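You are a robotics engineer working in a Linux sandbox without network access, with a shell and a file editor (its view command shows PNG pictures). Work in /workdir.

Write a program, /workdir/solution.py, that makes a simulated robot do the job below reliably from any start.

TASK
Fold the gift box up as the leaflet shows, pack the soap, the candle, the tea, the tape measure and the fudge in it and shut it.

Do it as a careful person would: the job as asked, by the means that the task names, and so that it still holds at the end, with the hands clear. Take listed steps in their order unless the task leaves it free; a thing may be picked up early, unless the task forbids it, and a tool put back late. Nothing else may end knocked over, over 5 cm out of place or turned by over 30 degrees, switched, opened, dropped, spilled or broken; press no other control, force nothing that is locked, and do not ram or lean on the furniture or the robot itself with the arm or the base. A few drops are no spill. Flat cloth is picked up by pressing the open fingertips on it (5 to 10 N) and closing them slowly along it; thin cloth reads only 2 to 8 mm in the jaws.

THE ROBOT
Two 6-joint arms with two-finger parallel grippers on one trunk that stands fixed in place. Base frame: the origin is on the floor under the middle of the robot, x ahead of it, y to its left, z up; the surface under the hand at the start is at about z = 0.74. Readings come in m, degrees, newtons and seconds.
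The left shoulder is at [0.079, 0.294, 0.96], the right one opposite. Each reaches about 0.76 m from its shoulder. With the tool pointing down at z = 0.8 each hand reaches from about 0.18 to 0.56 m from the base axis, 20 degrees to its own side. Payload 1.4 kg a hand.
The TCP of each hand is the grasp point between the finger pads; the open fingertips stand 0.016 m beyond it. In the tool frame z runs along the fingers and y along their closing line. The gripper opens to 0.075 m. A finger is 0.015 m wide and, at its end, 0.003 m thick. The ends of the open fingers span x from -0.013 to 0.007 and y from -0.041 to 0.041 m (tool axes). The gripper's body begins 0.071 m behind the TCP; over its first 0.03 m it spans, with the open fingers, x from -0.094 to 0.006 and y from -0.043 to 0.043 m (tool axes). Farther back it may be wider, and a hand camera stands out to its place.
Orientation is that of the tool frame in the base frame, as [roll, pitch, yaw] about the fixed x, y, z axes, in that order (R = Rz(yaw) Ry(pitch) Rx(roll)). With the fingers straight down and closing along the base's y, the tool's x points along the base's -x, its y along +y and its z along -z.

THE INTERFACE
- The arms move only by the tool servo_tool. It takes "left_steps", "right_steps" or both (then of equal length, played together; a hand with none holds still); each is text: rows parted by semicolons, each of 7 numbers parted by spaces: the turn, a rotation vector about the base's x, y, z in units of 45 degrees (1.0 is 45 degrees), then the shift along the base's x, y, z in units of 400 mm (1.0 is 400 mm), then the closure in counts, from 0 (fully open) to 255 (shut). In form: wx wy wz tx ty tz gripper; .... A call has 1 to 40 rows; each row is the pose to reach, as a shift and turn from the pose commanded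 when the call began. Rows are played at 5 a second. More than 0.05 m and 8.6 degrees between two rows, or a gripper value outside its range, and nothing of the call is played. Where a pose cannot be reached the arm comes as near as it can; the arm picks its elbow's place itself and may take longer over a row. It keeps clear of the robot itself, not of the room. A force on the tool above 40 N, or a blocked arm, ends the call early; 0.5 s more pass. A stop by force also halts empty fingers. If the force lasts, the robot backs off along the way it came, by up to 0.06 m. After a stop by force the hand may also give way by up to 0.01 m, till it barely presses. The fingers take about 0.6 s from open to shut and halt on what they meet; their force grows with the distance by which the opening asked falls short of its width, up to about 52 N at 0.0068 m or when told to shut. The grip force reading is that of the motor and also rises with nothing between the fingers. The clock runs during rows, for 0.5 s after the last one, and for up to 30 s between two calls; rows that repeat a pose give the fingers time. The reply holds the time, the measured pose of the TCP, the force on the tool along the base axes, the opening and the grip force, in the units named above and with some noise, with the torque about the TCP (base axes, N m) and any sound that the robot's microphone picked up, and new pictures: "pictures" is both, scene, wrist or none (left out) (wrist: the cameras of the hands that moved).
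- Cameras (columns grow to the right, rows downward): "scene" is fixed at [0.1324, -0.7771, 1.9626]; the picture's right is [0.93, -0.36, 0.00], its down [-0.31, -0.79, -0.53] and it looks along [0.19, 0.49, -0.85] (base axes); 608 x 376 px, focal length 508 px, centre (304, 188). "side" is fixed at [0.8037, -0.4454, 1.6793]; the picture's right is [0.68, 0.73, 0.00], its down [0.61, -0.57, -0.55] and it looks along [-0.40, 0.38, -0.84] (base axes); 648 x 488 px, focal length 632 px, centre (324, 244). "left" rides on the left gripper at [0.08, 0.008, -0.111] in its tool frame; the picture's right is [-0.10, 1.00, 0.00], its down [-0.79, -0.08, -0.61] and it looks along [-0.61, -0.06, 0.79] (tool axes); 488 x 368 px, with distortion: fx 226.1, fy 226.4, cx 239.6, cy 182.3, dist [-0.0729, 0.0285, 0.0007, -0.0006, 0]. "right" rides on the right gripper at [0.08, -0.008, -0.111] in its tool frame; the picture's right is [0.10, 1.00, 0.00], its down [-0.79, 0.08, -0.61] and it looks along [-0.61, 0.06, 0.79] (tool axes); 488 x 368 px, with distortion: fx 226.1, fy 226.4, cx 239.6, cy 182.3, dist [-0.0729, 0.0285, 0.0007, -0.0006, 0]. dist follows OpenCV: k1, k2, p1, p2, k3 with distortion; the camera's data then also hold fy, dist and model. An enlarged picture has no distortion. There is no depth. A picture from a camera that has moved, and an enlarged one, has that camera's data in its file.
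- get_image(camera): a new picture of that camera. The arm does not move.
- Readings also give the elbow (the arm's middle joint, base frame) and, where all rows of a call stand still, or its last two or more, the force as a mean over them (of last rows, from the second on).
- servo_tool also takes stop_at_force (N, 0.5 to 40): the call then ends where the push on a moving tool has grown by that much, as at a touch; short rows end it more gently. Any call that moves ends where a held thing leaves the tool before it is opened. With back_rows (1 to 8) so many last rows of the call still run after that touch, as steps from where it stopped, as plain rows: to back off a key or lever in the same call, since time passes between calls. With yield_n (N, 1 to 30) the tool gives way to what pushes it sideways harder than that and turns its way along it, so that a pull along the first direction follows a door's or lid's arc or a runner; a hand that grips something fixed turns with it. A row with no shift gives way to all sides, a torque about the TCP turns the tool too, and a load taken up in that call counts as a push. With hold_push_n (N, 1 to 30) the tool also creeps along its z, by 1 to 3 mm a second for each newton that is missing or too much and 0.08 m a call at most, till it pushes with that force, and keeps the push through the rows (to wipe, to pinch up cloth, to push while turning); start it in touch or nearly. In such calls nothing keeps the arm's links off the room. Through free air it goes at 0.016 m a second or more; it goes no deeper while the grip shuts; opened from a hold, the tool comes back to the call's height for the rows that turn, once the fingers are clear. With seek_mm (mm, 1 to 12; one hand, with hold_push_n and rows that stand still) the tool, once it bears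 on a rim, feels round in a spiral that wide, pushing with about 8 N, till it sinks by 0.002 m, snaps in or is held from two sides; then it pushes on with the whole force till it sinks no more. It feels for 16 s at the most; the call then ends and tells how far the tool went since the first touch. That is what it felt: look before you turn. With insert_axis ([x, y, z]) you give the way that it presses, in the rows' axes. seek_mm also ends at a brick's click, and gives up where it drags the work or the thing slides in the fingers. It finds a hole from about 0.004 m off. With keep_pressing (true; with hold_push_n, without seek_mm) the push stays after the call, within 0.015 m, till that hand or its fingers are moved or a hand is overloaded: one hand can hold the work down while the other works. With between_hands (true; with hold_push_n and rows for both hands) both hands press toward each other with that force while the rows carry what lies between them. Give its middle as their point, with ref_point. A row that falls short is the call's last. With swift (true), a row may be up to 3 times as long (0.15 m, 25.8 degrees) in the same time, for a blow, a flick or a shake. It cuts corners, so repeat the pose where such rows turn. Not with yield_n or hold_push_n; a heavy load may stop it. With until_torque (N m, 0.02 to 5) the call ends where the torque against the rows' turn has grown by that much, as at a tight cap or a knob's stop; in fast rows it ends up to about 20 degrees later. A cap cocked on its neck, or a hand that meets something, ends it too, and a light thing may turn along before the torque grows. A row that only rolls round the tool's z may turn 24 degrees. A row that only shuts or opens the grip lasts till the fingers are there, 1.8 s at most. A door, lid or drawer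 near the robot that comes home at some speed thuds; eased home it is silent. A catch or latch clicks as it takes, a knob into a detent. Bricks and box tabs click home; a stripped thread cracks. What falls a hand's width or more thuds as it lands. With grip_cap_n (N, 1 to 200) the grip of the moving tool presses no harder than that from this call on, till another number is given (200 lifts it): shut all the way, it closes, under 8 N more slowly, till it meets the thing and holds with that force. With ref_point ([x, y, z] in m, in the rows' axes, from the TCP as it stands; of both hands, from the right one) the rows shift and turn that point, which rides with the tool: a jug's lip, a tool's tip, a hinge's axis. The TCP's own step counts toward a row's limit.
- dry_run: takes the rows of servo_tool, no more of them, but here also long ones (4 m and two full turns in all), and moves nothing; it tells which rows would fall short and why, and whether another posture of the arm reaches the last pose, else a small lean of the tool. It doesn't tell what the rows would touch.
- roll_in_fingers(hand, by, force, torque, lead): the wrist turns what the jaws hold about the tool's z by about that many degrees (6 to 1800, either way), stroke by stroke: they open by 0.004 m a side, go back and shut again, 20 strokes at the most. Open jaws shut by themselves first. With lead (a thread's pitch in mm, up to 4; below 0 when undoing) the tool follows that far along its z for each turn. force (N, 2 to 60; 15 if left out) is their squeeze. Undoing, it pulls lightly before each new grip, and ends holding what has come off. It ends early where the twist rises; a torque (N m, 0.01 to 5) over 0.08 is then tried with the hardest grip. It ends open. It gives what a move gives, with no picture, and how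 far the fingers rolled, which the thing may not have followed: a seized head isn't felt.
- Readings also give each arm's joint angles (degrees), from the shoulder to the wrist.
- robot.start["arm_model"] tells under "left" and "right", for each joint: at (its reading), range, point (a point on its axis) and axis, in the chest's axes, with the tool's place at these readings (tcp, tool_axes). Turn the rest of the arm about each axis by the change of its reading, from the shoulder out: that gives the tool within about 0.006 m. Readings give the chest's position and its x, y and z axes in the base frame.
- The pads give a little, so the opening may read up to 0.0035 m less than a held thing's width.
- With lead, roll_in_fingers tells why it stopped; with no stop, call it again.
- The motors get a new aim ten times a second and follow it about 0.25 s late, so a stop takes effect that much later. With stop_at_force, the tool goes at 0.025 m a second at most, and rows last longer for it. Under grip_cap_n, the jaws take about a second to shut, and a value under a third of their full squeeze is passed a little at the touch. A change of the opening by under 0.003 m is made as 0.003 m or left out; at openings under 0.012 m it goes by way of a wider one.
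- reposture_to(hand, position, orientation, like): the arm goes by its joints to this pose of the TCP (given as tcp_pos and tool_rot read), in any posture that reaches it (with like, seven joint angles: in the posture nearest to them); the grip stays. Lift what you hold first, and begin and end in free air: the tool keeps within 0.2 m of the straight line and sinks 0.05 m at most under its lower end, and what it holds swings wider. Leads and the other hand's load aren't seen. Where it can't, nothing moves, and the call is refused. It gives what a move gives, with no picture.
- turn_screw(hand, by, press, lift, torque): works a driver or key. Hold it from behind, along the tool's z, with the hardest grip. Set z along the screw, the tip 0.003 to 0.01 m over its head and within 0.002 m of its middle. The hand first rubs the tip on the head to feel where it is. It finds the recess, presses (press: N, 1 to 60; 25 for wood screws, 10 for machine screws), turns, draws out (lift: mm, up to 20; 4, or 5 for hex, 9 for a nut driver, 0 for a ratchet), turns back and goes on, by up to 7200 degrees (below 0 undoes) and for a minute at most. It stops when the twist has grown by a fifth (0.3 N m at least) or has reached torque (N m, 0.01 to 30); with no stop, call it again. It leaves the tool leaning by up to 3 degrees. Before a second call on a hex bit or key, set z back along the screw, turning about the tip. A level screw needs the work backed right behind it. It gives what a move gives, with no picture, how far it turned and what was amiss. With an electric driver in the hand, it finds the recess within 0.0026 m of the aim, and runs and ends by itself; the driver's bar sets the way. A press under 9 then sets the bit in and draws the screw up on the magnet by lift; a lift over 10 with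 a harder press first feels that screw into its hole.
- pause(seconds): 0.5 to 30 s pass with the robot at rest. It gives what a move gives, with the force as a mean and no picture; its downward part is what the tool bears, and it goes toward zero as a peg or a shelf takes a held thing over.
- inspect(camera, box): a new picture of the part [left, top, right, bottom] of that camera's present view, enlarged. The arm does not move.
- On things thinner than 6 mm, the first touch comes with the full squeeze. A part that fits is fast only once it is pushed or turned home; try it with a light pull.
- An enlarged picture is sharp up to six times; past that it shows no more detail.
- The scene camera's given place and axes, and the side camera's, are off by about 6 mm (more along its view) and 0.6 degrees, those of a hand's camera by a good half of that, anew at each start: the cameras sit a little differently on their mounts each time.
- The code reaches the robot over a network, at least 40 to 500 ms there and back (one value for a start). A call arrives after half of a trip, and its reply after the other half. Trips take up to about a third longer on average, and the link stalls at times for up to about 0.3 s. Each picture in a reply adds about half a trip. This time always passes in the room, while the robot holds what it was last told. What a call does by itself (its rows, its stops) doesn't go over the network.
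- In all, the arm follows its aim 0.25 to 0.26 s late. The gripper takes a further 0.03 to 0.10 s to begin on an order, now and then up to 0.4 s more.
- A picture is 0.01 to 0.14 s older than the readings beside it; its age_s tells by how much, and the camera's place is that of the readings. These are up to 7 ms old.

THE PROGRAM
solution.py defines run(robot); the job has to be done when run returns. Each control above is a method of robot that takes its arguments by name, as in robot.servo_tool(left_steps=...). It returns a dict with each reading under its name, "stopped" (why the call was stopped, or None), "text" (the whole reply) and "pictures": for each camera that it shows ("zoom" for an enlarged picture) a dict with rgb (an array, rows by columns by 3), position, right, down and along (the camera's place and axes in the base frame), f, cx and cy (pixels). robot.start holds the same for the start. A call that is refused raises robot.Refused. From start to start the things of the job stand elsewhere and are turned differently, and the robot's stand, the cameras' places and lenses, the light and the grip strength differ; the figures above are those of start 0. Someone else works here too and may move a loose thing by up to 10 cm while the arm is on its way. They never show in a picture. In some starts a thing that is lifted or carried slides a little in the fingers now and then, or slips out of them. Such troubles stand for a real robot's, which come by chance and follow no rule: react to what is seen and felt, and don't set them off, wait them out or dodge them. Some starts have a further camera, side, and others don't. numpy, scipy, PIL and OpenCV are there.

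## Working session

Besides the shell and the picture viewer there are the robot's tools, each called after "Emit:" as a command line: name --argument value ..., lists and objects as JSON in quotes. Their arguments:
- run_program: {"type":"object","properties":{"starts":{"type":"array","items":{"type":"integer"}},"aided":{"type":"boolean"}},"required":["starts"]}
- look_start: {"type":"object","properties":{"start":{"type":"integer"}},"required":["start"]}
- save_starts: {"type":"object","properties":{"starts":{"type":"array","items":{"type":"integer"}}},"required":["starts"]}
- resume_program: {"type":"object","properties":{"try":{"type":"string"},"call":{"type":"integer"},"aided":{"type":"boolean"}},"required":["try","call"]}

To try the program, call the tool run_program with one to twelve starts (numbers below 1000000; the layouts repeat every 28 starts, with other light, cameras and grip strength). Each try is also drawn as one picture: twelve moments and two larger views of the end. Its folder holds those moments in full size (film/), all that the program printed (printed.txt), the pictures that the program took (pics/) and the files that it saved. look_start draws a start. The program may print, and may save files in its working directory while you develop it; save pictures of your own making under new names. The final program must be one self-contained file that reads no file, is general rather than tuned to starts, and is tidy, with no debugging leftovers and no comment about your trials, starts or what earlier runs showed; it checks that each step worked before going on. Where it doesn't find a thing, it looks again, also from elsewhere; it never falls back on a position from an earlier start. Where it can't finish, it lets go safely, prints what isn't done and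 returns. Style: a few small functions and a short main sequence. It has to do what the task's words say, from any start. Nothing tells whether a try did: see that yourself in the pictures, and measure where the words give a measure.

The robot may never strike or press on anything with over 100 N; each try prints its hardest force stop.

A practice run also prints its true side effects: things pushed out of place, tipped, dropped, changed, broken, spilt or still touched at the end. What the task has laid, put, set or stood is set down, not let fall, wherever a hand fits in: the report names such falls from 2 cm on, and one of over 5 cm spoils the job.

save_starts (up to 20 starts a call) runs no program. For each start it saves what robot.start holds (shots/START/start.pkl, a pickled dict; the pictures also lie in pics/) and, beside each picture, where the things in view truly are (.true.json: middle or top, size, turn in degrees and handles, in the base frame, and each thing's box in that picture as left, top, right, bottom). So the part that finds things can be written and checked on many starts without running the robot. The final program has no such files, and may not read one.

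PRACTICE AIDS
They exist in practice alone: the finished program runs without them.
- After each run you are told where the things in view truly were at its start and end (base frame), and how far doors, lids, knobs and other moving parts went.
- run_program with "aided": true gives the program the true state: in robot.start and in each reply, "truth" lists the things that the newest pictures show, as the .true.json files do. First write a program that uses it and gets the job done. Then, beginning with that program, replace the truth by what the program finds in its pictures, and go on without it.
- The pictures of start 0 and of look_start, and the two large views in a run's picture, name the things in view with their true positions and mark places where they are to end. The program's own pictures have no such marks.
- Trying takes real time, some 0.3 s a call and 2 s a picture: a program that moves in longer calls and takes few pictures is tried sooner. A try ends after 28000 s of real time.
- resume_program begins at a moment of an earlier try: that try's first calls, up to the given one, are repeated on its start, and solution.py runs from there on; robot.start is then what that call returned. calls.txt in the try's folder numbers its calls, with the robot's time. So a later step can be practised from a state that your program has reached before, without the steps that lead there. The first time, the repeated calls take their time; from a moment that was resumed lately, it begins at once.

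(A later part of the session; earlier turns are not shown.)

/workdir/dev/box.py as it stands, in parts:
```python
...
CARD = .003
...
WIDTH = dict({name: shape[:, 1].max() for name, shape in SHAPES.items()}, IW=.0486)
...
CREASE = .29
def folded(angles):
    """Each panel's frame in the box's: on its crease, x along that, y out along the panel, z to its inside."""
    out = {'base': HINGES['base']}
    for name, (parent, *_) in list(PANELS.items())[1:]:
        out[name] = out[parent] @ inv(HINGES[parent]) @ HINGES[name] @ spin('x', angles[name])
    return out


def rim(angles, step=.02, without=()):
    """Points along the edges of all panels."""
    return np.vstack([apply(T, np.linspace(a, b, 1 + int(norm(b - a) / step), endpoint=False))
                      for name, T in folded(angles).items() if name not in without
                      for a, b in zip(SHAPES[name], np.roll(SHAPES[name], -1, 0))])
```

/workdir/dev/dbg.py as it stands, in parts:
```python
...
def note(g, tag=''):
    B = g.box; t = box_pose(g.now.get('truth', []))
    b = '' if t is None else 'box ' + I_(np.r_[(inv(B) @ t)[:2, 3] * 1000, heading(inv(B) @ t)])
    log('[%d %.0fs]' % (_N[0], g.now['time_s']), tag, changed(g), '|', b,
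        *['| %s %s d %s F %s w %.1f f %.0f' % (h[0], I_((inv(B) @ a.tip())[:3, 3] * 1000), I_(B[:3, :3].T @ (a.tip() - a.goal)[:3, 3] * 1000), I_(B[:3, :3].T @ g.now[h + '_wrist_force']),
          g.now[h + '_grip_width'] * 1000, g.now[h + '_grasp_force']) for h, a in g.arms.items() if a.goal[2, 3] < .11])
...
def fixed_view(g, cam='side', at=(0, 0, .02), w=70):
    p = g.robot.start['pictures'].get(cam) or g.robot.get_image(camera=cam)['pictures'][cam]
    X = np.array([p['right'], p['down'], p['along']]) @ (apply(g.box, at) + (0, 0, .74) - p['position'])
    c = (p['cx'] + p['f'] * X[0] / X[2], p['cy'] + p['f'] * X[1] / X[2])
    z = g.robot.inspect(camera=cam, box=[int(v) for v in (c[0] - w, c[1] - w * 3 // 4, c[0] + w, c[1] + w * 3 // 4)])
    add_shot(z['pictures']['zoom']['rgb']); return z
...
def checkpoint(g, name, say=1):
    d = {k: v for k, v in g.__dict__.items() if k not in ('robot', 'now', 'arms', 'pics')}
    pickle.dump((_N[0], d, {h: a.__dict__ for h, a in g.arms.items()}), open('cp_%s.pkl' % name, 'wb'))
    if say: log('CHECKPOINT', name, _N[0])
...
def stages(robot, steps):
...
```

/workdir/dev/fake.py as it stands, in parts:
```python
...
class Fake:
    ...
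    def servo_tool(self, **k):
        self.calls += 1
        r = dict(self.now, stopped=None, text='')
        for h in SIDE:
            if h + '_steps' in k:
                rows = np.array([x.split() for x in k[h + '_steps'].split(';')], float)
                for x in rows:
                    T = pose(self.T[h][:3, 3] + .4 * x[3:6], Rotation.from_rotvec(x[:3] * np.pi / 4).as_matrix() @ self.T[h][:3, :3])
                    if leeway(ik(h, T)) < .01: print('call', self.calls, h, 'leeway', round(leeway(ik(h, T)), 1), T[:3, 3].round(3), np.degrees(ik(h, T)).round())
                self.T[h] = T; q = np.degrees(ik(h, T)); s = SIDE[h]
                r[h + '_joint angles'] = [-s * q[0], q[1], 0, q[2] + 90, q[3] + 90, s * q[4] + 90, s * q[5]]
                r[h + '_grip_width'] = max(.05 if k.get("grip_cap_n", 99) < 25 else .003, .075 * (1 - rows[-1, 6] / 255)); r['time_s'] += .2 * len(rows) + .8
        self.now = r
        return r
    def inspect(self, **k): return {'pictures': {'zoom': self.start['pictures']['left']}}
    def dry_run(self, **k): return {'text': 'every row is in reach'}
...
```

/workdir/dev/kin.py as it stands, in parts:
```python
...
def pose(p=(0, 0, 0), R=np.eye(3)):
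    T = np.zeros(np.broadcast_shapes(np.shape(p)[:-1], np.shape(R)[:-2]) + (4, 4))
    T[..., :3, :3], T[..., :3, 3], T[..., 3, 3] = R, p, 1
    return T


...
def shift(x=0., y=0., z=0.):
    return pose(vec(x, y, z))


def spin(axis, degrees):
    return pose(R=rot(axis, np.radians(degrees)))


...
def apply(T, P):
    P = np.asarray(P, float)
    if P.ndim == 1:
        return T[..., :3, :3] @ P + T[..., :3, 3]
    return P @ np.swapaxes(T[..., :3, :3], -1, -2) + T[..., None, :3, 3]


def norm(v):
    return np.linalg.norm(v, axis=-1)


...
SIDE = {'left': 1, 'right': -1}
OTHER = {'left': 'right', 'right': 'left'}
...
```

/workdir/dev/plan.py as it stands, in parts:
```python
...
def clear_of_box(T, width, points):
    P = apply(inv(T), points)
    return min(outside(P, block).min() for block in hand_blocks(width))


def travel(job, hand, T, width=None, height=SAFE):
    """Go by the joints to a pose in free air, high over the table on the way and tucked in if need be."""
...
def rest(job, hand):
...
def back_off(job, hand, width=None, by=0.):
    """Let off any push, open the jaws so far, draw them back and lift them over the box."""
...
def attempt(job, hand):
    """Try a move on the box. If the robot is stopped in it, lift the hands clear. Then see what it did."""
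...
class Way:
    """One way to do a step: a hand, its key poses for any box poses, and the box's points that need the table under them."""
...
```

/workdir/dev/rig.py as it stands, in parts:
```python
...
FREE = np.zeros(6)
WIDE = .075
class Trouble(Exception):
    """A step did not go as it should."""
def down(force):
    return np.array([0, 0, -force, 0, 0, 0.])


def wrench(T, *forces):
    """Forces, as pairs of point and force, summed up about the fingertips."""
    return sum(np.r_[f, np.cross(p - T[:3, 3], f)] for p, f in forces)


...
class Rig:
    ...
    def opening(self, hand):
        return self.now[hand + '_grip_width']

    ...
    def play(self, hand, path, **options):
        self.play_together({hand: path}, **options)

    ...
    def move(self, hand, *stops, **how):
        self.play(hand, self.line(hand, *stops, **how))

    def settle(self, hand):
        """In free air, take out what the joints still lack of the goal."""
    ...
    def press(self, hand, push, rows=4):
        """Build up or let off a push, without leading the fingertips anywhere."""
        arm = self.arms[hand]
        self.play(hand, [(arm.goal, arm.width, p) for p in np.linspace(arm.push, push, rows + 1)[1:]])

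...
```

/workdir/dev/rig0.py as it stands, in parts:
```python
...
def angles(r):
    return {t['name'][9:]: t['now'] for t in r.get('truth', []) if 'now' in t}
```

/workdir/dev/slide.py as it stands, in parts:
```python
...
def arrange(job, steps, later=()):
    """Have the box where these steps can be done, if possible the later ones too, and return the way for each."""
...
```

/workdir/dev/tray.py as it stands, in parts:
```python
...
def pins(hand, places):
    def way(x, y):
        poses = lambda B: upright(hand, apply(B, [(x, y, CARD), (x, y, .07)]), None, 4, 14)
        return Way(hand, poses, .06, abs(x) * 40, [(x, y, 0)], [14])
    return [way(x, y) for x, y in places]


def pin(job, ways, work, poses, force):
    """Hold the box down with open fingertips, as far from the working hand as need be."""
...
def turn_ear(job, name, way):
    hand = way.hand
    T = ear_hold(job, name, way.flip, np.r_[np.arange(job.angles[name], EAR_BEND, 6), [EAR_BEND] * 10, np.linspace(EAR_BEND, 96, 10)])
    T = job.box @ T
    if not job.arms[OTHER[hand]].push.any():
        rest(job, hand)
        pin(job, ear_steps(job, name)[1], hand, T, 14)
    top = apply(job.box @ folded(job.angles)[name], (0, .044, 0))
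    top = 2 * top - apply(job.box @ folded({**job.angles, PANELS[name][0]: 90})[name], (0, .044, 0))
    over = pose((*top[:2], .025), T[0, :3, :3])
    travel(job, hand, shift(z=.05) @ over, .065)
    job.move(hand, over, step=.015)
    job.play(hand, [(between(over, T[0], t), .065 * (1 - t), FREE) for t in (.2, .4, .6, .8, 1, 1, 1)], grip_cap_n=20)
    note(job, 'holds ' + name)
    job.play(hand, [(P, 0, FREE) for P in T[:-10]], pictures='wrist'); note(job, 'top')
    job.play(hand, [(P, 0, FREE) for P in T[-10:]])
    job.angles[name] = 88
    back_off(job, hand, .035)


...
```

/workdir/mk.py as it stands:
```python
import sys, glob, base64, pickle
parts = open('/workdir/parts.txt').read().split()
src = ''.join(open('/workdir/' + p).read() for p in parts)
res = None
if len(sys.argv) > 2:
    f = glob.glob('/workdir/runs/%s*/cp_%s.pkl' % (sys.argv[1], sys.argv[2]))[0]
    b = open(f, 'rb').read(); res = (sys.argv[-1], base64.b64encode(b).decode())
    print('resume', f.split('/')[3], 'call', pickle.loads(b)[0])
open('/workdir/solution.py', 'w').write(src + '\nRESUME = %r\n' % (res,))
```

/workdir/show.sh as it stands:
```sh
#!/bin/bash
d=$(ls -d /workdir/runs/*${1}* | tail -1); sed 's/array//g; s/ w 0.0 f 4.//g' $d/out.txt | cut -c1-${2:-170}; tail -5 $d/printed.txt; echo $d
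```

Emit:
resume_program --try "runs/049_start8" --call 253 --aided true

```text
start 8: the program ran to its end; ended at 771 s after 57 calls; force stops 0; side effects: none; picture: runs/050_start8/film.png
truly, at the start (base frame, m): gift box middle [0.424, 0.001, 0.741], turned -173.0 degrees; soap middle [0.319, 0.248, 0.75], turned 177.0 degrees; gift box inside top [0.424, -0.001, 0.743], turned -173.0 degrees; candle middle [0.412, 0.268, 0.75], turned 73.0 degrees; tea middle [0.542, 0.242, 0.75], turned -84.0 degrees; tape measure middle [0.35, -0.38, 0.749], turned 42.0 degrees; fudge middle [0.391, -0.501, 0.75], turned 57.0 degrees; gift box right lid wing middle [0.353, -0.241, 0.741], turned to 0.0 degrees (shut 90.0, open 0.0); gift box right back ear middle [0.329, -0.128, 0.741], turned to 0.0 degrees (shut 90.0, open 0.0); gift box lid middle [0.453, -0.224, 0.741], turned to 0.0 degrees (shut 90.0, open 0.0); gift box back wall middle [0.439, -0.114, 0.741], turned to -0.0 degrees (shut 90.0, open 0.0); gift box right side middle [0.313, -0.013, 0.741], turned to 0.0 degrees (shut 90.0, open 0.0); gift box lid flap middle [0.467, -0.33, 0.741], turned to 0.0 degrees (shut 90.0, open 0.0); gift box left lid wing middle [0.554, -0.214, 0.741], turned to 0.0 degrees (shut 90.0, open 0.0); gift box left back ear middle [0.549, -0.099, 0.741], turned to 0.0 degrees (shut 90.0, open 0.0); gift box left side middle [0.534, 0.016, 0.741], turned to 0.0 degrees (shut 90.0, open 0.0)
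truly, at the end (base frame, m): gift box middle [0.387, 0.036, 0.742], turned -167.0 degrees; soap middle [0.402, 0.567, 0.75], turned -150.0 degrees; gift box inside top [0.387, 0.034, 0.743], turned -167.0 degrees; candle middle [0.313, 0.562, 0.75], turned 29.0 degrees; tea middle [0.493, 0.563, 0.75], turned 31.0 degrees; tape measure middle [0.47, -0.558, 0.749], turned -31.0 degrees; fudge middle [0.391, -0.501, 0.75], turned 57.0 degrees
truly, parts that move: gift box right lid wing turns from 90 (shut) to 0 (open) degrees: 0 at the start, 0 to 0.4 on the way, 0.4 at the end; gift box right back ear turns from 90 (shut) to 0 (open) degrees: 0 at the start, -2 to 148.6 on the way, 82.6 at the end; gift box lid turns from 90 (shut) to 0 (open) degrees: 0 at the start, 0 to 7.6 on the way, -0 at the end; gift box back wall turns from 90 (shut) to 0 (open) degrees: -0 at the start, -9.1 to 0.3 on the way, 0.1 at the end; gift box right side turns from 90 (shut) to 0 (open) degrees: 0 at the start, 0 to 89.5 on the way, 81.3 at the end; gift box lid flap turns from 90 (shut) to 0 (open) degrees: 0 at the start, 0 to 0.4 on the way, 0.3 at the end; gift box left lid wing turns from 90 (shut) to 0 (open) degrees: 0 at the start, 0 to 0.6 on the way, 0.6 at the end; gift box left back ear turns from 90 (shut) to 0 (open) degrees: 0 at the start, -9.1 to 149.2 on the way, 82.4 at the end
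```

```bash
cd /workdir; ./show.sh "" 120
```

```text
[254 600s] pin at [(0, 0.17, 0)]: [2.564 0.057] LBE=-9 LS=77 RBE=-2 RS=80 | box 0,0,0 | r -9,264,76 d -5,1,3 F -0,1,-1
[261 615s] holds RFE RFE=-2 | box 0,0,0 | l 91,-129,23 d 2,3,-2 F 1,1,1 w 37.8 f 0 | r 2,172,-0 d 2,2,-3 F -1,0,18 w 59.
[262 623s] top BW=-2 LID=1 RFE=149 RS=88 | box 0,0,0 | l 63,-51,22 d -1,-1,-3 F -2,3,-1 w 2.6 f 22 | r 3,171,-0 d 3,1,-3
[265 629s] look RFE=83 RS=81 | box 0,0,0 | l 45,-86,69 d 2,-2,-1 F -0,0,-1 w 35.2 f 0 | r 3,172,-0 d 3,2,-3 F -0,-1,17 w
[268 637s] holds LFE LFE=-9 | box 0,0,0 | l -90,-134,21 d 3,-3,-4 F -3,1,-1 w 35.2 f 0 | r 3,172,-0 d 3,2,-3 F 0,-0,18 w
[269 646s] top LFE=142 LS=90 | box 1,0,1 | l -61,-53,21 d 4,-3,-4 F -4,1,-1 w 3.2 f 24 | r 3,172,-0 d 3,2,-3 F -1,-0,18 
[272 652s] look BW=-1 LFE=79 LS=84 | box 1,0,1 | l -39,-86,68 d 4,-3,-2 F 1,-0,-1 w 35.2 f 0 | r 3,172,-0 d 3,2,-3 F 0,-
[275 657s] holds LFE  | box 0,0,-0 | l -42,-100,21 d 1,-3,-4 F -3,1,-1 w 35.2 f 0 | r 4,172,0 d 2,2,-3 F 1,-1,18 w 59.8 
[276 662s] top BW=-9 FW=1 LFE=148 LID=8 LS=87 | box 1,0,-0 | l -62,-44,20 d 3,5,-5 F -1,3,-2 w 2.9 f 20 | r 4,171,0 d 2,
[279 669s] look BW=-1 LFE=85 LID=1 LS=84 | box 1,-1,-0 | l -40,-87,67 d 3,-3,-3 F -1,0,-2 w 35.2 f 0 | r 4,171,0 d 2,1,-
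spot [0.36  0.017] -156 score 12.0 (here -99.0)
drag 11/11 by -40,-45 -40,271
[288 701s] look LID=0 | box -33,-7,-11 | l -26,-50,72 d 2,-5,-1 F -0,2,0 | r -52,275,75 d -5,5,4 F 1,0,-1
[289 705s] pin at [(0, -0.17, 0)]: [2.564 0.054] BW=-0 | box 0,0,0 | l 14,-41,72 d 2,-4,-1 F 0,-0,-1
[296 720s] holds RBE FW=-0 | box 0,0,0 | l 6,-174,1 d 6,-4,-2 F -1,-1,19 w 60.2 f 0 | r 84,136,27 d -4,4,2 F 1,-1,1 w 30
[297 728s] top FW=-2 RBE=149 RS=89 | box 0,0,0 | l 6,-174,1 d 6,-4,-2 F -1,-2,19 w 60.2 f 0 | r 60,48,26 d -4,-2,1 F -1,
[300 735s] look RBE=83 RS=81 | box 0,0,0 | l 6,-174,1 d 6,-4,-2 F -1,-1,20 w 60.2 f 0 | r 40,87,72 d -3,4,2 F -0,0,-1 w 
[303 745s] holds LBE LBE=-7 | box 0,0,0 | l 6,-173,1 d 6,-3,-2 F -0,-2,19 w 60.2 f 0 | r -97,136,29 d -4,5,4 F -4,-1,-0 
[304 754s] top LBE=149 LS=90 | box 0,0,0 | l 6,-173,1 d 6,-3,-2 F -0,-1,19 w 60.2 f 0 | r -63,47,30 d 1,-3,5 F -3,-2,-0 
[307 760s] look FW=-0 LBE=82 LS=84 | box 0,0,0 | l 6,-173,1 d 6,-3,-2 F -1,-2,18 w 60.2 f 0 | r -45,88,72 d -2,5,2 F 0,-
CHECKPOINT ears 310
/workdir/runs/050_start8
```

```bash
cd /workdir; cat > dev/fold.py <<'E'


# ---------------------------------------------------------------- folding a panel up between the fingers

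BEND = {'RS': 156, 'LS': 156, 'IW': 178, 'FW': 92, 'RLW': 160, 'LLW': 160, 'LF': 160}
STANDS = {'RS': 79, 'LS': 79, 'IW': 88, 'FW': 40, 'RLW': 84, 'LLW': 84, 'LF': 84}


def unit(degrees):
    return np.array([0, np.cos(np.radians(degrees)), np.sin(np.radians(degrees))])


def tilt(job, name):
    return job.angles[name] + job.angles['WT'] * (name == 'IW')


def tilted(name, angle):
    """The angles of the creases that bend when a panel is tilted so far; the inner wall has two."""
    return {'WT': angle / 2, 'IW': angle / 2} if name == 'IW' else {name: angle}


class Straddle:
    """The hand astride a crease, closing across it. Points are in the crease's frame, with y outward and z up."""

    def __init__(self, job, name, along, flip, slant):
        self.name, self.angles = name, dict(job.angles)
        self.crease = folded({**job.angles, **tilted(name, 0)})[next(iter(tilted(name, 0)))] @ shift(along)
        self.turn = spin('z', 90 - 90 * flip) @ spin('y', -slant)

    def edge(self, angle):
        """The panel's outermost edge: its free one, or the front wall's top, from which the inner wall stands off."""
        if self.name == 'FW':
            return WIDTH['FW'] * unit(angle) + WIDTH['WT'] * unit(angle + self.angles['WT']) + CARD / 2 * unit(angle)
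        return (self.name == 'IW') * WIDTH['WT'] * unit(angle / 2) + WIDTH[self.name] * unit(angle) + CARD / 2 * unit(angle - 90)

    def jaws(self, B, inner, lean, opening, *forces):
        """Pose, opening and push, given the inner fingertip's place and the lean toward the inside."""
        H = B @ self.crease
        T = H @ pose(inner + opening / 2 * unit(lean) + (0, 0, .003 * max(0, unit(lean)[2]))) @ spin('x', 180 + lean) @ self.turn
        return T, opening, FREE + wrench(T, *((apply(H, p), H[:3, :3] @ f) for p, f in forces))


class Stroke(Straddle):
    """One fingertip holds the card down inside a crease, while the other finger brings the panel up and over.

    The panel's edge cannot slide on the pad until it stands steeply to the closing line, so at first the
    hand rolls with it. A flat panel thus rises only a little; the next stroke gets farther round it."""

    def __init__(self, job, name, along, flip, slant, most):
        super().__init__(job, name, along, flip, slant)
        self.start = tilt(job, name)
        self.flat = self.edge(self.start)[2] < .0045
        inside = .012 if self.flat else np.clip(.068 - self.edge(self.start)[1], .012, WIDTH[name] + .003)
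        self.inner = np.array([0, -inside, CARD / 2])
        self.steps, most = [], min(most, 30 if self.flat else 90)
        grip = 0 if self.flat else (self.edge(self.start) - self.inner)[2]
        for angle in np.arange(self.start, BEND[name] + 1, 3.5):
            span = self.edge(angle) - self.inner
            rolling = np.degrees(np.arctan2(span[2], span[1]) - np.arcsin(min(1, grip / norm(span))))
            if (rolling > most + 1 and angle - most < 58) or (angle - 90 > most and inside * unit(most)[2] < .019):
                break
            self.steps.append((angle, min(most, max(rolling, angle - 85))))

    def touch(self, angle, lean):
        """Where the outer finger meets the panel."""
        beyond = (self.edge(angle) - self.inner) @ unit(lean + 90) / (unit(angle) @ unit(lean + 90))
        return self.edge(angle) - unit(angle) * (beyond if angle - 90 > lean else 0)

    def row(self, B, angle, lean, opening=None, share=0, force=23):
        """The outer tip may take a share of the force that holds the card down."""
        outer, bend = self.touch(angle, lean), min(1, (angle - self.start) / 12)
        lift = CREASE / norm(outer) * bend * unit(angle + 90) - (0, 0, share)
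        return self.jaws(B, self.inner, lean, opening or (outer - self.inner) @ unit(lean), (outer, lift), (self.inner, (0, -2 * bend, -force) - lift))


def strokes(job, name):
    ways, card = [], rim(job.angles, without=[name, 'IW', 'WT'])
    span = {'RS': .06, 'LS': .06, 'IW': 0, 'FW': 0}.get(name, .03)
    for along, flip, slant, most in itertools.product(np.arange(-span, span + .001, .03), (1, -1), (-12, 0, 12), (38, 30)):
        stroke = Stroke(job, name, along if span else -.008 * flip, flip, slant, most)
        first, last = (stroke.row(np.eye(4), *stroke.steps[k], WIDE)[0] for k in (0, -1))
        keys = np.array([first, stroke.row(np.eye(4), *stroke.steps[-1])[0], shift(z=.06) @ first, last @ shift(z=-.04)])
        if min(clear_of_box(T, width, card) for T, width in zip(keys, (WIDE, .03, WIDE, WIDE))) > .005:
            cost = abs(along) * 30 + abs(slant) * .2 + (38 - most) * .5
            rests = apply(stroke.crease, [stroke.inner, stroke.edge(0) * stroke.flat])
            ways += [Way(hand, keys, .07, cost, rests, [21, 15], stroke=stroke) for hand in SIDE]
    return ways


def make_stroke(job, name, way):
    hand, stroke, B = way.hand, way.stroke, job.box
    first, last = stroke.steps[0], stroke.steps[-1]
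    rows = [stroke.row(B, *step) for step in stroke.steps]
    T, _, push = stroke.row(B, *first, WIDE, 8 * stroke.flat)
    rest(job, OTHER[hand])
    travel(job, hand, shift(z=.07) @ T, WIDE, height=.06)
    job.move(hand, shift(z=.009) @ T, step=.012)
    job.settle(hand)
    job.move(hand, T, step=.003, hold=1)
    job.press(hand, push)
    note(job, 'pressed %s inside %.0f to %.0f lean %.0f' % (name, -1000 * stroke.inner[1], *last))
    tight, cap = (.014, 18) if stroke.flat else (.003, 14 if last[0] < 135 else 20)
    closing = [stroke.row(B, *first, width, 3 * stroke.flat) for width in np.linspace(WIDE, rows[0][1] + .002, 4)]
    job.play(hand, closing + [(closing[-1][0], rows[0][1] - tight, closing[-1][2])] * (5 if stroke.flat else 2), grip_cap_n=cap)
    if job.opening(hand) < rows[0][1] - .01:
        raise Trouble('the finger missed the edge')
    job.play(hand, [(T, width - tight, push) for T, width, push in rows[1:] + rows[-1:] * 4], pictures='wrist')
    note(job, 'top')
    job.angles.update(tilted(name, .62 * (last[0] - 12 * len(tilted(name, 0)))))
    job.play(hand, [stroke.row(B, *last, width, force=20) for width in np.r_[np.arange(rows[-1][1], WIDE, .004), WIDE]])
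    back_off(job, hand, WIDE, .04)


def fold_up(job, name):
    for _ in range(12):
        if tilt(job, name) > STANDS[name]:
            return
        way, = arrange(job, lambda: [strokes(job, name)])
        with attempt(job, way.hand):
            make_stroke(job, name, way)
    raise Trouble('the %s does not stay up' % name)
E
cat >> dev/tray.py <<'E'


def roll_rows(job, B, flip, slant):
    """The outer finger pushes the front wall upright; the inner one then wipes the inner wall down over the ears."""
    hand = Straddle(job, 'FW', -.008 * flip, flip, slant)

    def row(outer, lean, opening, inward=0, downward=0):
        inner = outer - opening * unit(lean)
        return hand.jaws(B, inner, lean, opening, (outer, (0, -inward, 0)), (inner, (0, 0, -downward)))
    start = hand.edge(job.angles['FW']) + .011 * unit(-20) - .018 * unit(70)
    rows = [row(start + back * unit(70), -20, WIDE) for back in (.06, .045, .03, .015, 0)]
    for angle in np.linspace(job.angles['FW'] - 10, 90, 10):
        rows.append(row(.034 * unit(angle) + CARD / 2 * unit(angle - 90), -20, WIDE, 10 * np.clip((angle - job.angles['FW']) / 30, 0, 1)))
    keys = np.array([(.034, -20, WIDE, 10, 0), (.034, -20, .046, 10, 0), (.032, -10, .038, 8, 6), (.028, 0, .03, 6, 10),
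                     (.02, 2, .025, 4, 10), (.015, 3, .018, 3, 8), (.015, 3, .008, 3, 8)])
    wiping = np.vstack([np.linspace(a, b, 4)[1:] for a, b in zip(keys, keys[1:])])
    return rows, [row(np.array([0, CARD / 2, z]), *more) for z, *more in wiping]


def roll_steps(job):
    ways = []
    for flip, slant in itertools.product((1, -1), (-15, 0, 15)):
        raising, wiping = roll_rows(job, np.eye(4), flip, slant)
        keys = [wiping[-1][0], raising[0][0], raising[5][0], raising[-1][0], shift(z=.06) @ wiping[-1][0]]
        ways.append(Way(job.front, np.array(keys), .06, abs(slant) * .2, [(0, -.085, 0)], [12], how=(flip, slant)))
    return [ways, pins(OTHER[job.front], itertools.product((-.03, 0, .03), (.06, .116, .17)))]


def roll_front(job, way):
    hand = way.hand
    raising, wiping = roll_rows(job, job.box, *way.how)
    rest(job, hand)
    pin(job, roll_steps(job)[1], hand, np.array([row[0] for row in raising + wiping]), 18)
    travel(job, hand, raising[0][0], WIDE)
    job.play(hand, raising, grip_cap_n=30, pictures='wrist'); note(job, 'raised'); fixed_view(job, at=(0, -.08, .03))
    for k in range(0, len(wiping), 3):
        job.play(hand, wiping[k:k + 3], pictures='wrist'); note(job, 'wiping'); fixed_view(job, at=(0, -.08, .03))
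    job.grip(hand, 0, 5, grip_cap_n=200, pictures='wrist'); note(job, 'squeezed')
    job.press(hand, down(20))
    job.grip(hand, 0, 2, pictures='wrist'); note(job, 'pushed')
    back_off(job, hand, .03)
    back_off(job, OTHER[hand])


def lock_front(job):
    for _ in range(2):
        if tilt(job, 'IW') > 165:
            return
        fold_up(job, 'IW')
        fold_up(job, 'FW')
        checkpoint(job, 'FW')
        way = arrange(job, lambda: roll_steps(job))[0]
        with attempt(job, way.hand):
            roll_front(job, way)
    raise Trouble('the inner wall does not click in')
E
sed -i 's/(.2, .4, .6, .8, 1, 1, 1)/(.2, .4, .6, .8, 1, 1, 1, 1, 1, 1)/' dev/tray.py
cat > tmp/e.py <<'E'
def run(robot):
    stages(robot, [('start', aided_start), ('clear', clear_table), ('LS', lambda j: fold_up(j,'LS')), ('RS', lambda j: fold_up(j,'RS')), ('ears', fold_ears),
      ('IW', lambda j: fold_up(j,'IW')), ('FW', lambda j: fold_up(j,'FW')), ('front', lock_front)])
E
python3 - <<'E'
s=open('/workdir/dev/fake.py').read()
s=s.replace("def inspect(self, **k): return {'pictures': {'zoom': self.start['pictures']['left']}}", "def inspect(self, **k): return {'pictures': {'zoom': self.start['pictures']['left']}}")
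s=s.replace('max(.05 if k.get("grip_cap_n", 99) < 25 else .003, ', 'max(.06 if k.get("grip_cap_n", 99) < 19 else .003, ')
open('/workdir/dev/fake.py','w').write(s)
E
python3 mk.py; python3 dev/fake.py 8 | tail; grep -E "pressed|spot|TROUB" /tmp/fk/out.txt | cut -c1-70 | tail -22; python3 mk.py 050 ears
```

```text
ok 381
[89 206s] pressed LS inside 50 to 155 lean 38  |  | l -48,-18,-77 d 25
spot [0.421 0.041] -172 score 12.0 (here -99.0)
[108 267s] pressed RS inside 12 to 38 lean 29  |  | l 165,-62,-47 d 53
[119 289s] pressed RS inside 20 to 58 lean 30  |  | l 161,-66,-46 d 57
[130 311s] pressed RS inside 24 to 74 lean 29  |  | l 158,-65,-47 d 58
[141 333s] pressed RS inside 29 to 119 lean 30  |  | l 155,-91,-41 d 6
[152 359s] pressed RS inside 47 to 154 lean 30  |  | l 142,-115,-39 d 
spot [0.424 0.061] 172 score 12.0 (here -99.0)
spot [0.36  0.017] -156 score 12.0 (here -99.0)
[220 587s] pressed IW inside 12 to 42 lean 30  |  | l -15,-192,-40 d -
[231 609s] pressed IW inside 13 to 50 lean 29  |  | l -13,-200,-39 d -
[242 630s] pressed IW inside 14 to 54 lean 29  |  | l -13,-199,-39 d -
[253 651s] pressed IW inside 15 to 57 lean 28  |  | l -13,-199,-39 d -
spot [0.385 0.022] 180 score 12.0 (here -99.0)
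[272 709s] pressed IW inside 15 to 73 lean 38  |  | l 56,-205,-39 d 64
[283 732s] pressed IW inside 19 to 86 lean 38  |  | l 58,-197,-40 d 66
[294 755s] pressed IW inside 23 to 126 lean 38  |  | l 58,-194,-40 d 6
[305 781s] pressed IW inside 39 to 179 lean 38  |  | l 59,-181,-42 d 6
[316 810s] pressed FW inside 13 to 46 lean 37  |  | l 59,-163,-44 d 67
[327 832s] pressed FW inside 18 to 63 lean 30  |  | l 59,-159,-45 d 67
[338 854s] pressed FW inside 24 to 80 lean 30  |  | l 58,-154,-45 d 66
TROUBLE the inner wall does not click in
resume 050_start8 call 310
```

```bash
cd /workdir; cat parts.txt; wc -l dev/*.py; cat mk.py; cat show.sh
```

```text
dev/kin.py dev/rig.py dev/box.py dev/things.py dev/plan.py dev/slide.py dev/fold.py dev/tray.py dev/pack.py dev/job.py dev/dbg.py dev/aid.py tmp/e.py
   19 dev/aid.py
   50 dev/box.py
   79 dev/dbg.py
   34 dev/fake.py
  121 dev/fold.py
    9 dev/job.py
  148 dev/kin.py
   77 dev/model0.py
   81 dev/pack.py
  193 dev/plan.py
  151 dev/rig.py
   54 dev/rig0.py
   88 dev/slide.py
   13 dev/things.py
  140 dev/tray.py
 1257 total
import sys, glob, base64, pickle
parts = open('/workdir/parts.txt').read().split()
src = ''.join(open('/workdir/' + p).read() for p in parts)
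res = None
if len(sys.argv) > 2:
    f = glob.glob('/workdir/runs/%s*/cp_%s.pkl' % (sys.argv[1], sys.argv[2]))[0]
    b = open(f, 'rb').read(); res = (sys.argv[-1], base64.b64encode(b).decode())
    print('resume', f.split('/')[3], 'call', pickle.loads(b)[0])
open('/workdir/solution.py', 'w').write(src + '\nRESUME = %r\n' % (res,))
#!/bin/bash
d=$(ls -d /workdir/runs/*${1}* | tail -1); sed 's/array//g; s/ w 0.0 f 4.//g' $d/out.txt | cut -c1-${2:-170}; tail -5 $d/printed.txt; echo $d
```

```bash
cd /workdir; cat dev/kin.py dev/rig.py dev/box.py dev/things.py
```

```text
import contextlib
import itertools
import re

import cv2
import numpy as np
from scipy.ndimage import generate_binary_structure, map_coordinates, minimum_filter
from scipy.spatial.transform import Rotation

# ---------------------------------------------------------------- poses (all of these take arrays of them)


def rot(axis, angle):
    c, s = np.cos(angle), np.sin(angle)
    k, i, j = {'x': (0, 1, 2), 'y': (1, 2, 0), 'z': (2, 0, 1)}[axis]
    R = np.zeros(np.shape(angle) + (3, 3))
    R[..., k, k], R[..., i, i], R[..., j, j], R[..., j, i], R[..., i, j] = 1, c, c, s, -s
    return R


def pose(p=(0, 0, 0), R=np.eye(3)):
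    T = np.zeros(np.broadcast_shapes(np.shape(p)[:-1], np.shape(R)[:-2]) + (4, 4))
    T[..., :3, :3], T[..., :3, 3], T[..., 3, 3] = R, p, 1
    return T


def vec(*parts):
    return np.stack(np.broadcast_arrays(*parts), -1).astype(float)


def shift(x=0., y=0., z=0.):
    return pose(vec(x, y, z))


def spin(axis, degrees):
    return pose(R=rot(axis, np.radians(degrees)))


def planar(x, y, degrees):
    return shift(x, y) @ spin('z', degrees)


def heading(T):
    return np.degrees(np.arctan2(T[..., 1, 0], T[..., 0, 0]))


def wrap(degrees, period=360):
    return (degrees + period / 2) % period - period / 2


def inv(T):
    R = np.swapaxes(T[..., :3, :3], -1, -2)
    return pose(-(R @ T[..., :3, 3:])[..., 0], R)


def apply(T, P):
    P = np.asarray(P, float)
    if P.ndim == 1:
        return T[..., :3, :3] @ P + T[..., :3, 3]
    return P @ np.swapaxes(T[..., :3, :3], -1, -2) + T[..., None, :3, 3]


def norm(v):
    return np.linalg.norm(v, axis=-1)


def rotvec(R):
    return Rotation.from_matrix(R).as_rotvec()


def twist(x):
    return pose(x[:3], Rotation.from_rotvec(x[3:]).as_matrix())


def between(A, B, t):
    turn = Rotation.from_rotvec(t * rotvec(B[:3, :3] @ A[:3, :3].T)).as_matrix()
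    return pose(A[:3, 3] + t * (B[:3, 3] - A[:3, 3]), turn @ A[:3, :3])


def apart(A, B):
    return np.array([norm(A[:3, 3] - B[:3, 3]), norm(rotvec(B[:3, :3] @ A[:3, :3].T))])


# ---------------------------------------------------------------- the arms' geometry

SIDE = {'left': 1, 'right': -1}
OTHER = {'left': 'right', 'right': 'left'}
SHOULDER = {hand: np.array([.06, .3 * side, .96]) for hand, side in SIDE.items()}
LINKS = [('z', None), ('y', (.02, 0, 0)), ('y', (0, 0, .264)), ('y', (.245, 0, .06)), ('x', (0, 0, -.074)), ('z', (0, 0, 0))]
LIMITS = np.radians([[-148, -88, -88, -178, -88, -118], [148, 118, 85, -2, 88, 118]])
DOWN = spin('y', 180)
FLANGE = shift(-.044, 0, -.1663) @ DOWN
TIP = shift(.001, 0, .015)
MASSES = [(1, (0, 0, .13), 1.47), (2, (.12, 0, .054), .98), (3, (0, 0, -.054), .47), (4, (0, 0, -.01), .4), (5, (0, 0, -.07), .6)]


def joints(hand, reading):
    q, s = reading[hand + '_joint angles'], SIDE[hand]
    return np.radians([-s * q[0], q[1], q[3] - 90, q[4] - 90, s * (q[5] - 90), s * q[6]])


def frames(hand, q):
    T, out = np.eye(4), []
    for i, (axis, offset) in enumerate(LINKS):
        T = T @ pose(offset or SHOULDER[hand], rot(axis, q[..., i]))
        out.append(T)
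    return out


def fk(hand, q):
    return frames(hand, q)[-1] @ FLANGE


def jacobian(hand, q):
    """How the fingertips shift and turn with each joint."""
    F = frames(hand, q)
    tip = (F[-1] @ FLANGE @ TIP)[..., :3, 3]
    axes = [T[..., :3, 'xyz'.index(link[0])] for T, link in zip(F, LINKS)]
    return np.stack([np.concatenate([np.cross(a, tip - T[..., :3, 3]), a], -1) for a, T in zip(axes, F)], -1)


def ik(hand, T):
    """Joint angles for tool poses; where the arm is too short, it is stretched out."""
    W = T @ inv(FLANGE)
    x, y, z = np.moveaxis(W[..., :3, 3] - SHOULDER[hand], -1, 0)
    swing = np.arctan2(y, x)
    M = rot('z', -swing) @ W[..., :3, :3]
    pitch = np.arctan2(M[..., 0, 2], M[..., 2, 2])
    r, h = np.hypot(x, y) - .02 + .074 * np.sin(pitch), z + .074 * np.cos(pitch)
    upper, lower, d = .264, np.hypot(.245, .06), np.hypot(r, h)
    lift = np.pi / 2 - np.arctan2(h, r) - np.arccos(np.clip((upper ** 2 + d ** 2 - lower ** 2) / (2 * upper * d), -1, 1))
    fore = np.arctan2(.06, .245) - np.arctan2(h - upper * np.cos(lift), r - upper * np.sin(lift))
    return vec(swing, lift, fore - lift, pitch - fore, -np.arcsin(np.clip(M[..., 1, 2], -1, 1)), np.arctan2(M[..., 1, 0], M[..., 1, 1]))


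def leeway(q):
    """How far (degrees) joint angles lie inside the arm's range, a straight elbow being its end."""
    return np.degrees(np.minimum(np.minimum(q - LIMITS[0], LIMITS[1] - q).min(-1), (q[..., 2] + 1.2) / 2))


def gravity_torque(hand, q):
    F, tau = frames(hand, q), np.zeros(6)
    for i, centre, mass in MASSES:
        p = apply(F[i], centre)
        for j in range(1, i + 1):
            a, d = F[j][:3, 'xyz'.index(LINKS[j][0])], p - F[j][:3, 3]
            tau[j] += 9.81 * mass * (a[1] * d[0] - a[0] * d[1])
    return tau


# ---------------------------------------------------------------- moving the soft arms

STIFFNESS = np.array([80., 80, 80, 10, 10, 10])
PLAY = np.radians([.15, .06, 0, .05, .11, .15])
SAG = np.radians([0, .06, .05, .7, 1., 0])
DROOP = np.radians([0, .1, .25, 0, 0, 0])
FREE = np.zeros(6)
WIDE = .075


class Trouble(Exception):
    """A step did not go as it should."""


def down(force):
    return np.array([0, 0, -force, 0, 0, 0.])


def wrench(T, *forces):
    """Forces, as pairs of point and force, summed up about the fingertips."""
    return sum(np.r_[f, np.cross(p - T[:3, 3], f)] for p, f in forces)


def giving(hand, q, push):
    """How far the joints give under a push, and what part that is of the most that the robot lets them trail."""
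    J = jacobian(hand, q)
    give = push @ J / STIFFNESS
    lag = (J @ give[..., None])[..., 0]
    return give, np.maximum(norm(lag[..., :3]) / .108, norm(lag[..., 3:]) / .31)


class Arm:
    """One arm. Poses are those of the fingertips, in a frame whose z = 0 is the table top."""

    def __init__(self, hand, reading):
        self.hand, self.width = hand, WIDE
        self.stand, self.offset = shift(z=-.74), np.zeros(6)
        self.q = joints(hand, reading)
        self.restart()

    def restart(self):
        self.aim, self.sent = self.q.copy(), fk(self.hand, self.q)
        self.way = self.lead = self.push = self.trim = FREE
        self.goal = self.tip()

    def place(self, q):
        return self.stand @ fk(self.hand, q + self.offset) @ TIP

    def solve(self, T):
        return ik(self.hand, inv(self.stand) @ T @ inv(TIP)) - self.offset

    def bent(self):
        return self.q - PLAY * self.way + SAG * gravity_torque(self.hand, self.q)

    def tip(self):
        return self.place(self.bent())

    def command(self, T, push):
        """The pose to ask for, so that the joints, which trail and give, get to T and push so hard there."""
        q = self.solve(T)
        weight = gravity_torque(self.hand, q)
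        q = q - SAG * weight + self.trim
        moves = abs(q - self.aim) > .001
        friction = np.radians([.26, .15 + .13 * abs(weight[1]), .95, .75, .62, .48])
        self.way = np.where(moves, np.sign(q - self.aim), self.way)
        self.lead = self.lead + np.clip(self.way - self.lead, *(np.array([-1, 1]) * (.7 if push.any() else 2)))
        self.aim, self.goal, self.push = np.where(moves, q, self.aim), T, push
        give, strain = giving(self.hand, self.aim, push)
        return fk(self.hand, np.clip(self.aim + self.lead * (friction + PLAY) - DROOP + give / max(1, strain), *LIMITS))

    def row(self, T, width):
        step = np.r_[rotvec(T[:3, :3] @ self.sent[:3, :3].T) / (np.pi / 4), (T - self.sent)[:3, 3] / .4]
        return ' '.join('%.5f' % v for v in step) + ' %d' % round(255 * np.clip(1 - width / WIDE, 0, 1))


class Rig:
    def __init__(self, robot):
        self.robot, self.now = robot, robot.start
        self.arms = {hand: Arm(hand, self.now) for hand in SIDE}

    def take(self, reading):
        self.now = reading
        for hand, arm in self.arms.items():
            arm.q = joints(hand, reading)

    def wait(self, seconds):
        self.take(self.robot.pause(seconds=seconds))

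    def opening(self, hand):
        return self.now[hand + '_grip_width']

    def force(self, hand):
        return np.array(self.now[hand + '_wrist_force'])

    def play(self, hand, path, **options):
        self.play_together({hand: path}, **options)

    def play_together(self, paths, **options):
        """One row for each (pose, opening, push) of the paths; rows that are too long are split."""
        arms = [self.arms[hand] for hand in paths]
        rows, last = [], [arm.sent for arm in arms]
        for steps in zip(*paths.values()):
            asked = [arm.command(T, push) for arm, (T, _, push) in zip(arms, steps)]
            n = 1 + int(np.max([apart(A, B) / (.048, .145) for A, B in zip(last, asked)]))
            rows += [[(between(A, B, (k + 1) / n), step[1]) for A, B, step in zip(last, asked, steps)] for k in range(n)]
            last = asked
        for k in range(0, len(rows), 40):
            self.send(dict(zip(arms, zip(*rows[k:k + 40]))), options if k + 40 >= len(rows) else {})

    def send(self, rows, options):
        steps = {arm.hand + '_steps': '; '.join(arm.row(*row) for row in rows[arm]) for arm in rows}
        self.take(self.robot.servo_tool(**steps, **options))
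        short = re.search(r'as far as the arm can: row (\d+)', self.now['text'])
        for arm, own in rows.items():
            arm.sent, arm.width = own[int(short[1]) - 1 if short else -1]
            if 'now the measured one' in self.now['text']:
                arm.restart()
        if self.now['stopped'] or short and int(short[1]) < len(own):
            raise Trouble(self.now['stopped'] or 'a move fell short')

    def line(self, hand, *stops, step=.03, width=None, push=FREE, hold=0):
        """The path that leads straight from one pose to the next."""
        arm, path = self.arms[hand], []
        for A, B in zip((arm.goal,) + stops, stops):
            n = 1 + int((apart(A, B) / (step, min(.12, step * 12))).max())
            path += [(between(A, B, (k + 1) / n), arm.width if width is None else width, push) for k in range(n)]
        return path + path[-1:] * hold

    def move(self, hand, *stops, **how):
        self.play(hand, self.line(hand, *stops, **how))

    def settle(self, hand):
        """In free air, take out what the joints still lack of the goal."""
        arm = self.arms[hand]
        for _ in range(2):
            if (apart(arm.tip(), arm.goal) < (.0012, .012)).all():
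                break
            lack = arm.solve(arm.goal) - arm.bent()
            arm.trim = arm.trim + np.where(abs(lack) > .0015, np.clip(lack, -.02, .02), 0)
            self.play(hand, [(arm.goal, arm.width, FREE)] * 2)

    def press(self, hand, push, rows=4):
        """Build up or let off a push, without leading the fingertips anywhere."""
        arm = self.arms[hand]
        self.play(hand, [(arm.goal, arm.width, p) for p in np.linspace(arm.push, push, rows + 1)[1:]])

    def grip(self, hand, width, rows=3, **options):
        arm = self.arms[hand]
        self.play(hand, [(arm.goal, width, arm.push)] * rows, **options)


# ---------------------------------------------------------------- the box


def mirrored(points):
    return [(-x, y) for x, y in points[::-1]]


def both(*points):
    return list(points) + mirrored(points)


# The flat blank in mm, x to the box's right and y toward the lid: parent, hinge, outward heading, outline.
PANELS = {
    'base': (None, (0, 0), 90, both((86.5, -91.7), (86.5, 91.6))),
    'FW': ('base', (0, -91.7), -90, both((88, -140.5), (88, -91.7))),
    'WT': ('FW', (0, -140.5), -90, both((85, -147.4), (87, -140.5))),
    'IW': ('WT', (0, -147.4), -90, both((32, -196), (33, -199), (64, -199), (65, -196), (81, -196), (84.5, -147.4))),
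    'BW': ('base', (0, 91.6), 90, both((88, 91.6), (88, 140.7))),
    'LID': ('BW', (0, 140.7), 90, both((82, 140.7), (82, 313.6))),
    'LF': ('LID', (0, 313.6), 90, both((78, 313.6), (66, 354))),
    'RS': ('base', (86.5, 0), 0, [(86.5, -90), (135.6, -90), (135.6, 90), (86.5, 90)]),
    'RFE': ('RS', (112, -88), -90, [(90, -150), (124, -150), (134, -130), (134, -88), (90, -88)]),
    'RBE': ('RS', (112, 88), 90, [(90, 88), (134, 88), (134, 125), (124, 146), (90, 146)]),
    'RLW': ('LID', (82, 242), 0, [(82, 147), (96, 152), (110, 168), (122, 192), (122, 292), (82, 308)]),
}
PANELS.update({'L' + name[1:]: (parent.replace('RS', 'LS'), (-x, y), 180 - way, mirrored(shape))
               for name, (parent, (x, y), way, shape) in PANELS.items() if name[0] == 'R'})
CARD = .003
HINGES = {name: planar(x / 1000, y / 1000, way - 90) @ shift(z=CARD / 2) for name, (_, (x, y), way, _) in PANELS.items()}
SHAPES = {name: apply(inv(HINGES[name]), vec(*np.transpose(p[3]) / 1000, CARD / 2)) for name, p in PANELS.items()}
WIDTH = dict({name: shape[:, 1].max() for name, shape in SHAPES.items()}, IW=.0486)
BALANCE = (0, .062, 0)
CREASE = .29


def folded(angles):
    """Each panel's frame in the box's: on its crease, x along that, y out along the panel, z to its inside."""
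    out = {'base': HINGES['base']}
    for name, (parent, *_) in list(PANELS.items())[1:]:
        out[name] = out[parent] @ inv(HINGES[parent]) @ HINGES[name] @ spin('x', angles[name])
    return out


def rim(angles, step=.02, without=()):
    """Points along the edges of all panels."""
    return np.vstack([apply(T, np.linspace(a, b, 1 + int(norm(b - a) / step), endpoint=False))
                      for name, T in folded(angles).items() if name not in without
                      for a, b in zip(SHAPES[name], np.roll(SHAPES[name], -1, 0))])


# ---------------------------------------------------------------- the things to pack


class Thing:
    def __init__(self, length, width, alike=180, squeeze=12):
        self.length, self.width, self.alike, self.squeeze = length, width, alike, squeeze
        self.radius = np.hypot(length, width) / 2


THINGS = {'soap': Thing(.07, .045), 'tea': Thing(.066, .048), 'candle': Thing(.054, .054, 15),
          'tape measure': Thing(.05, .048, 90), 'fudge': Thing(.072, .036, squeeze=6)}
```

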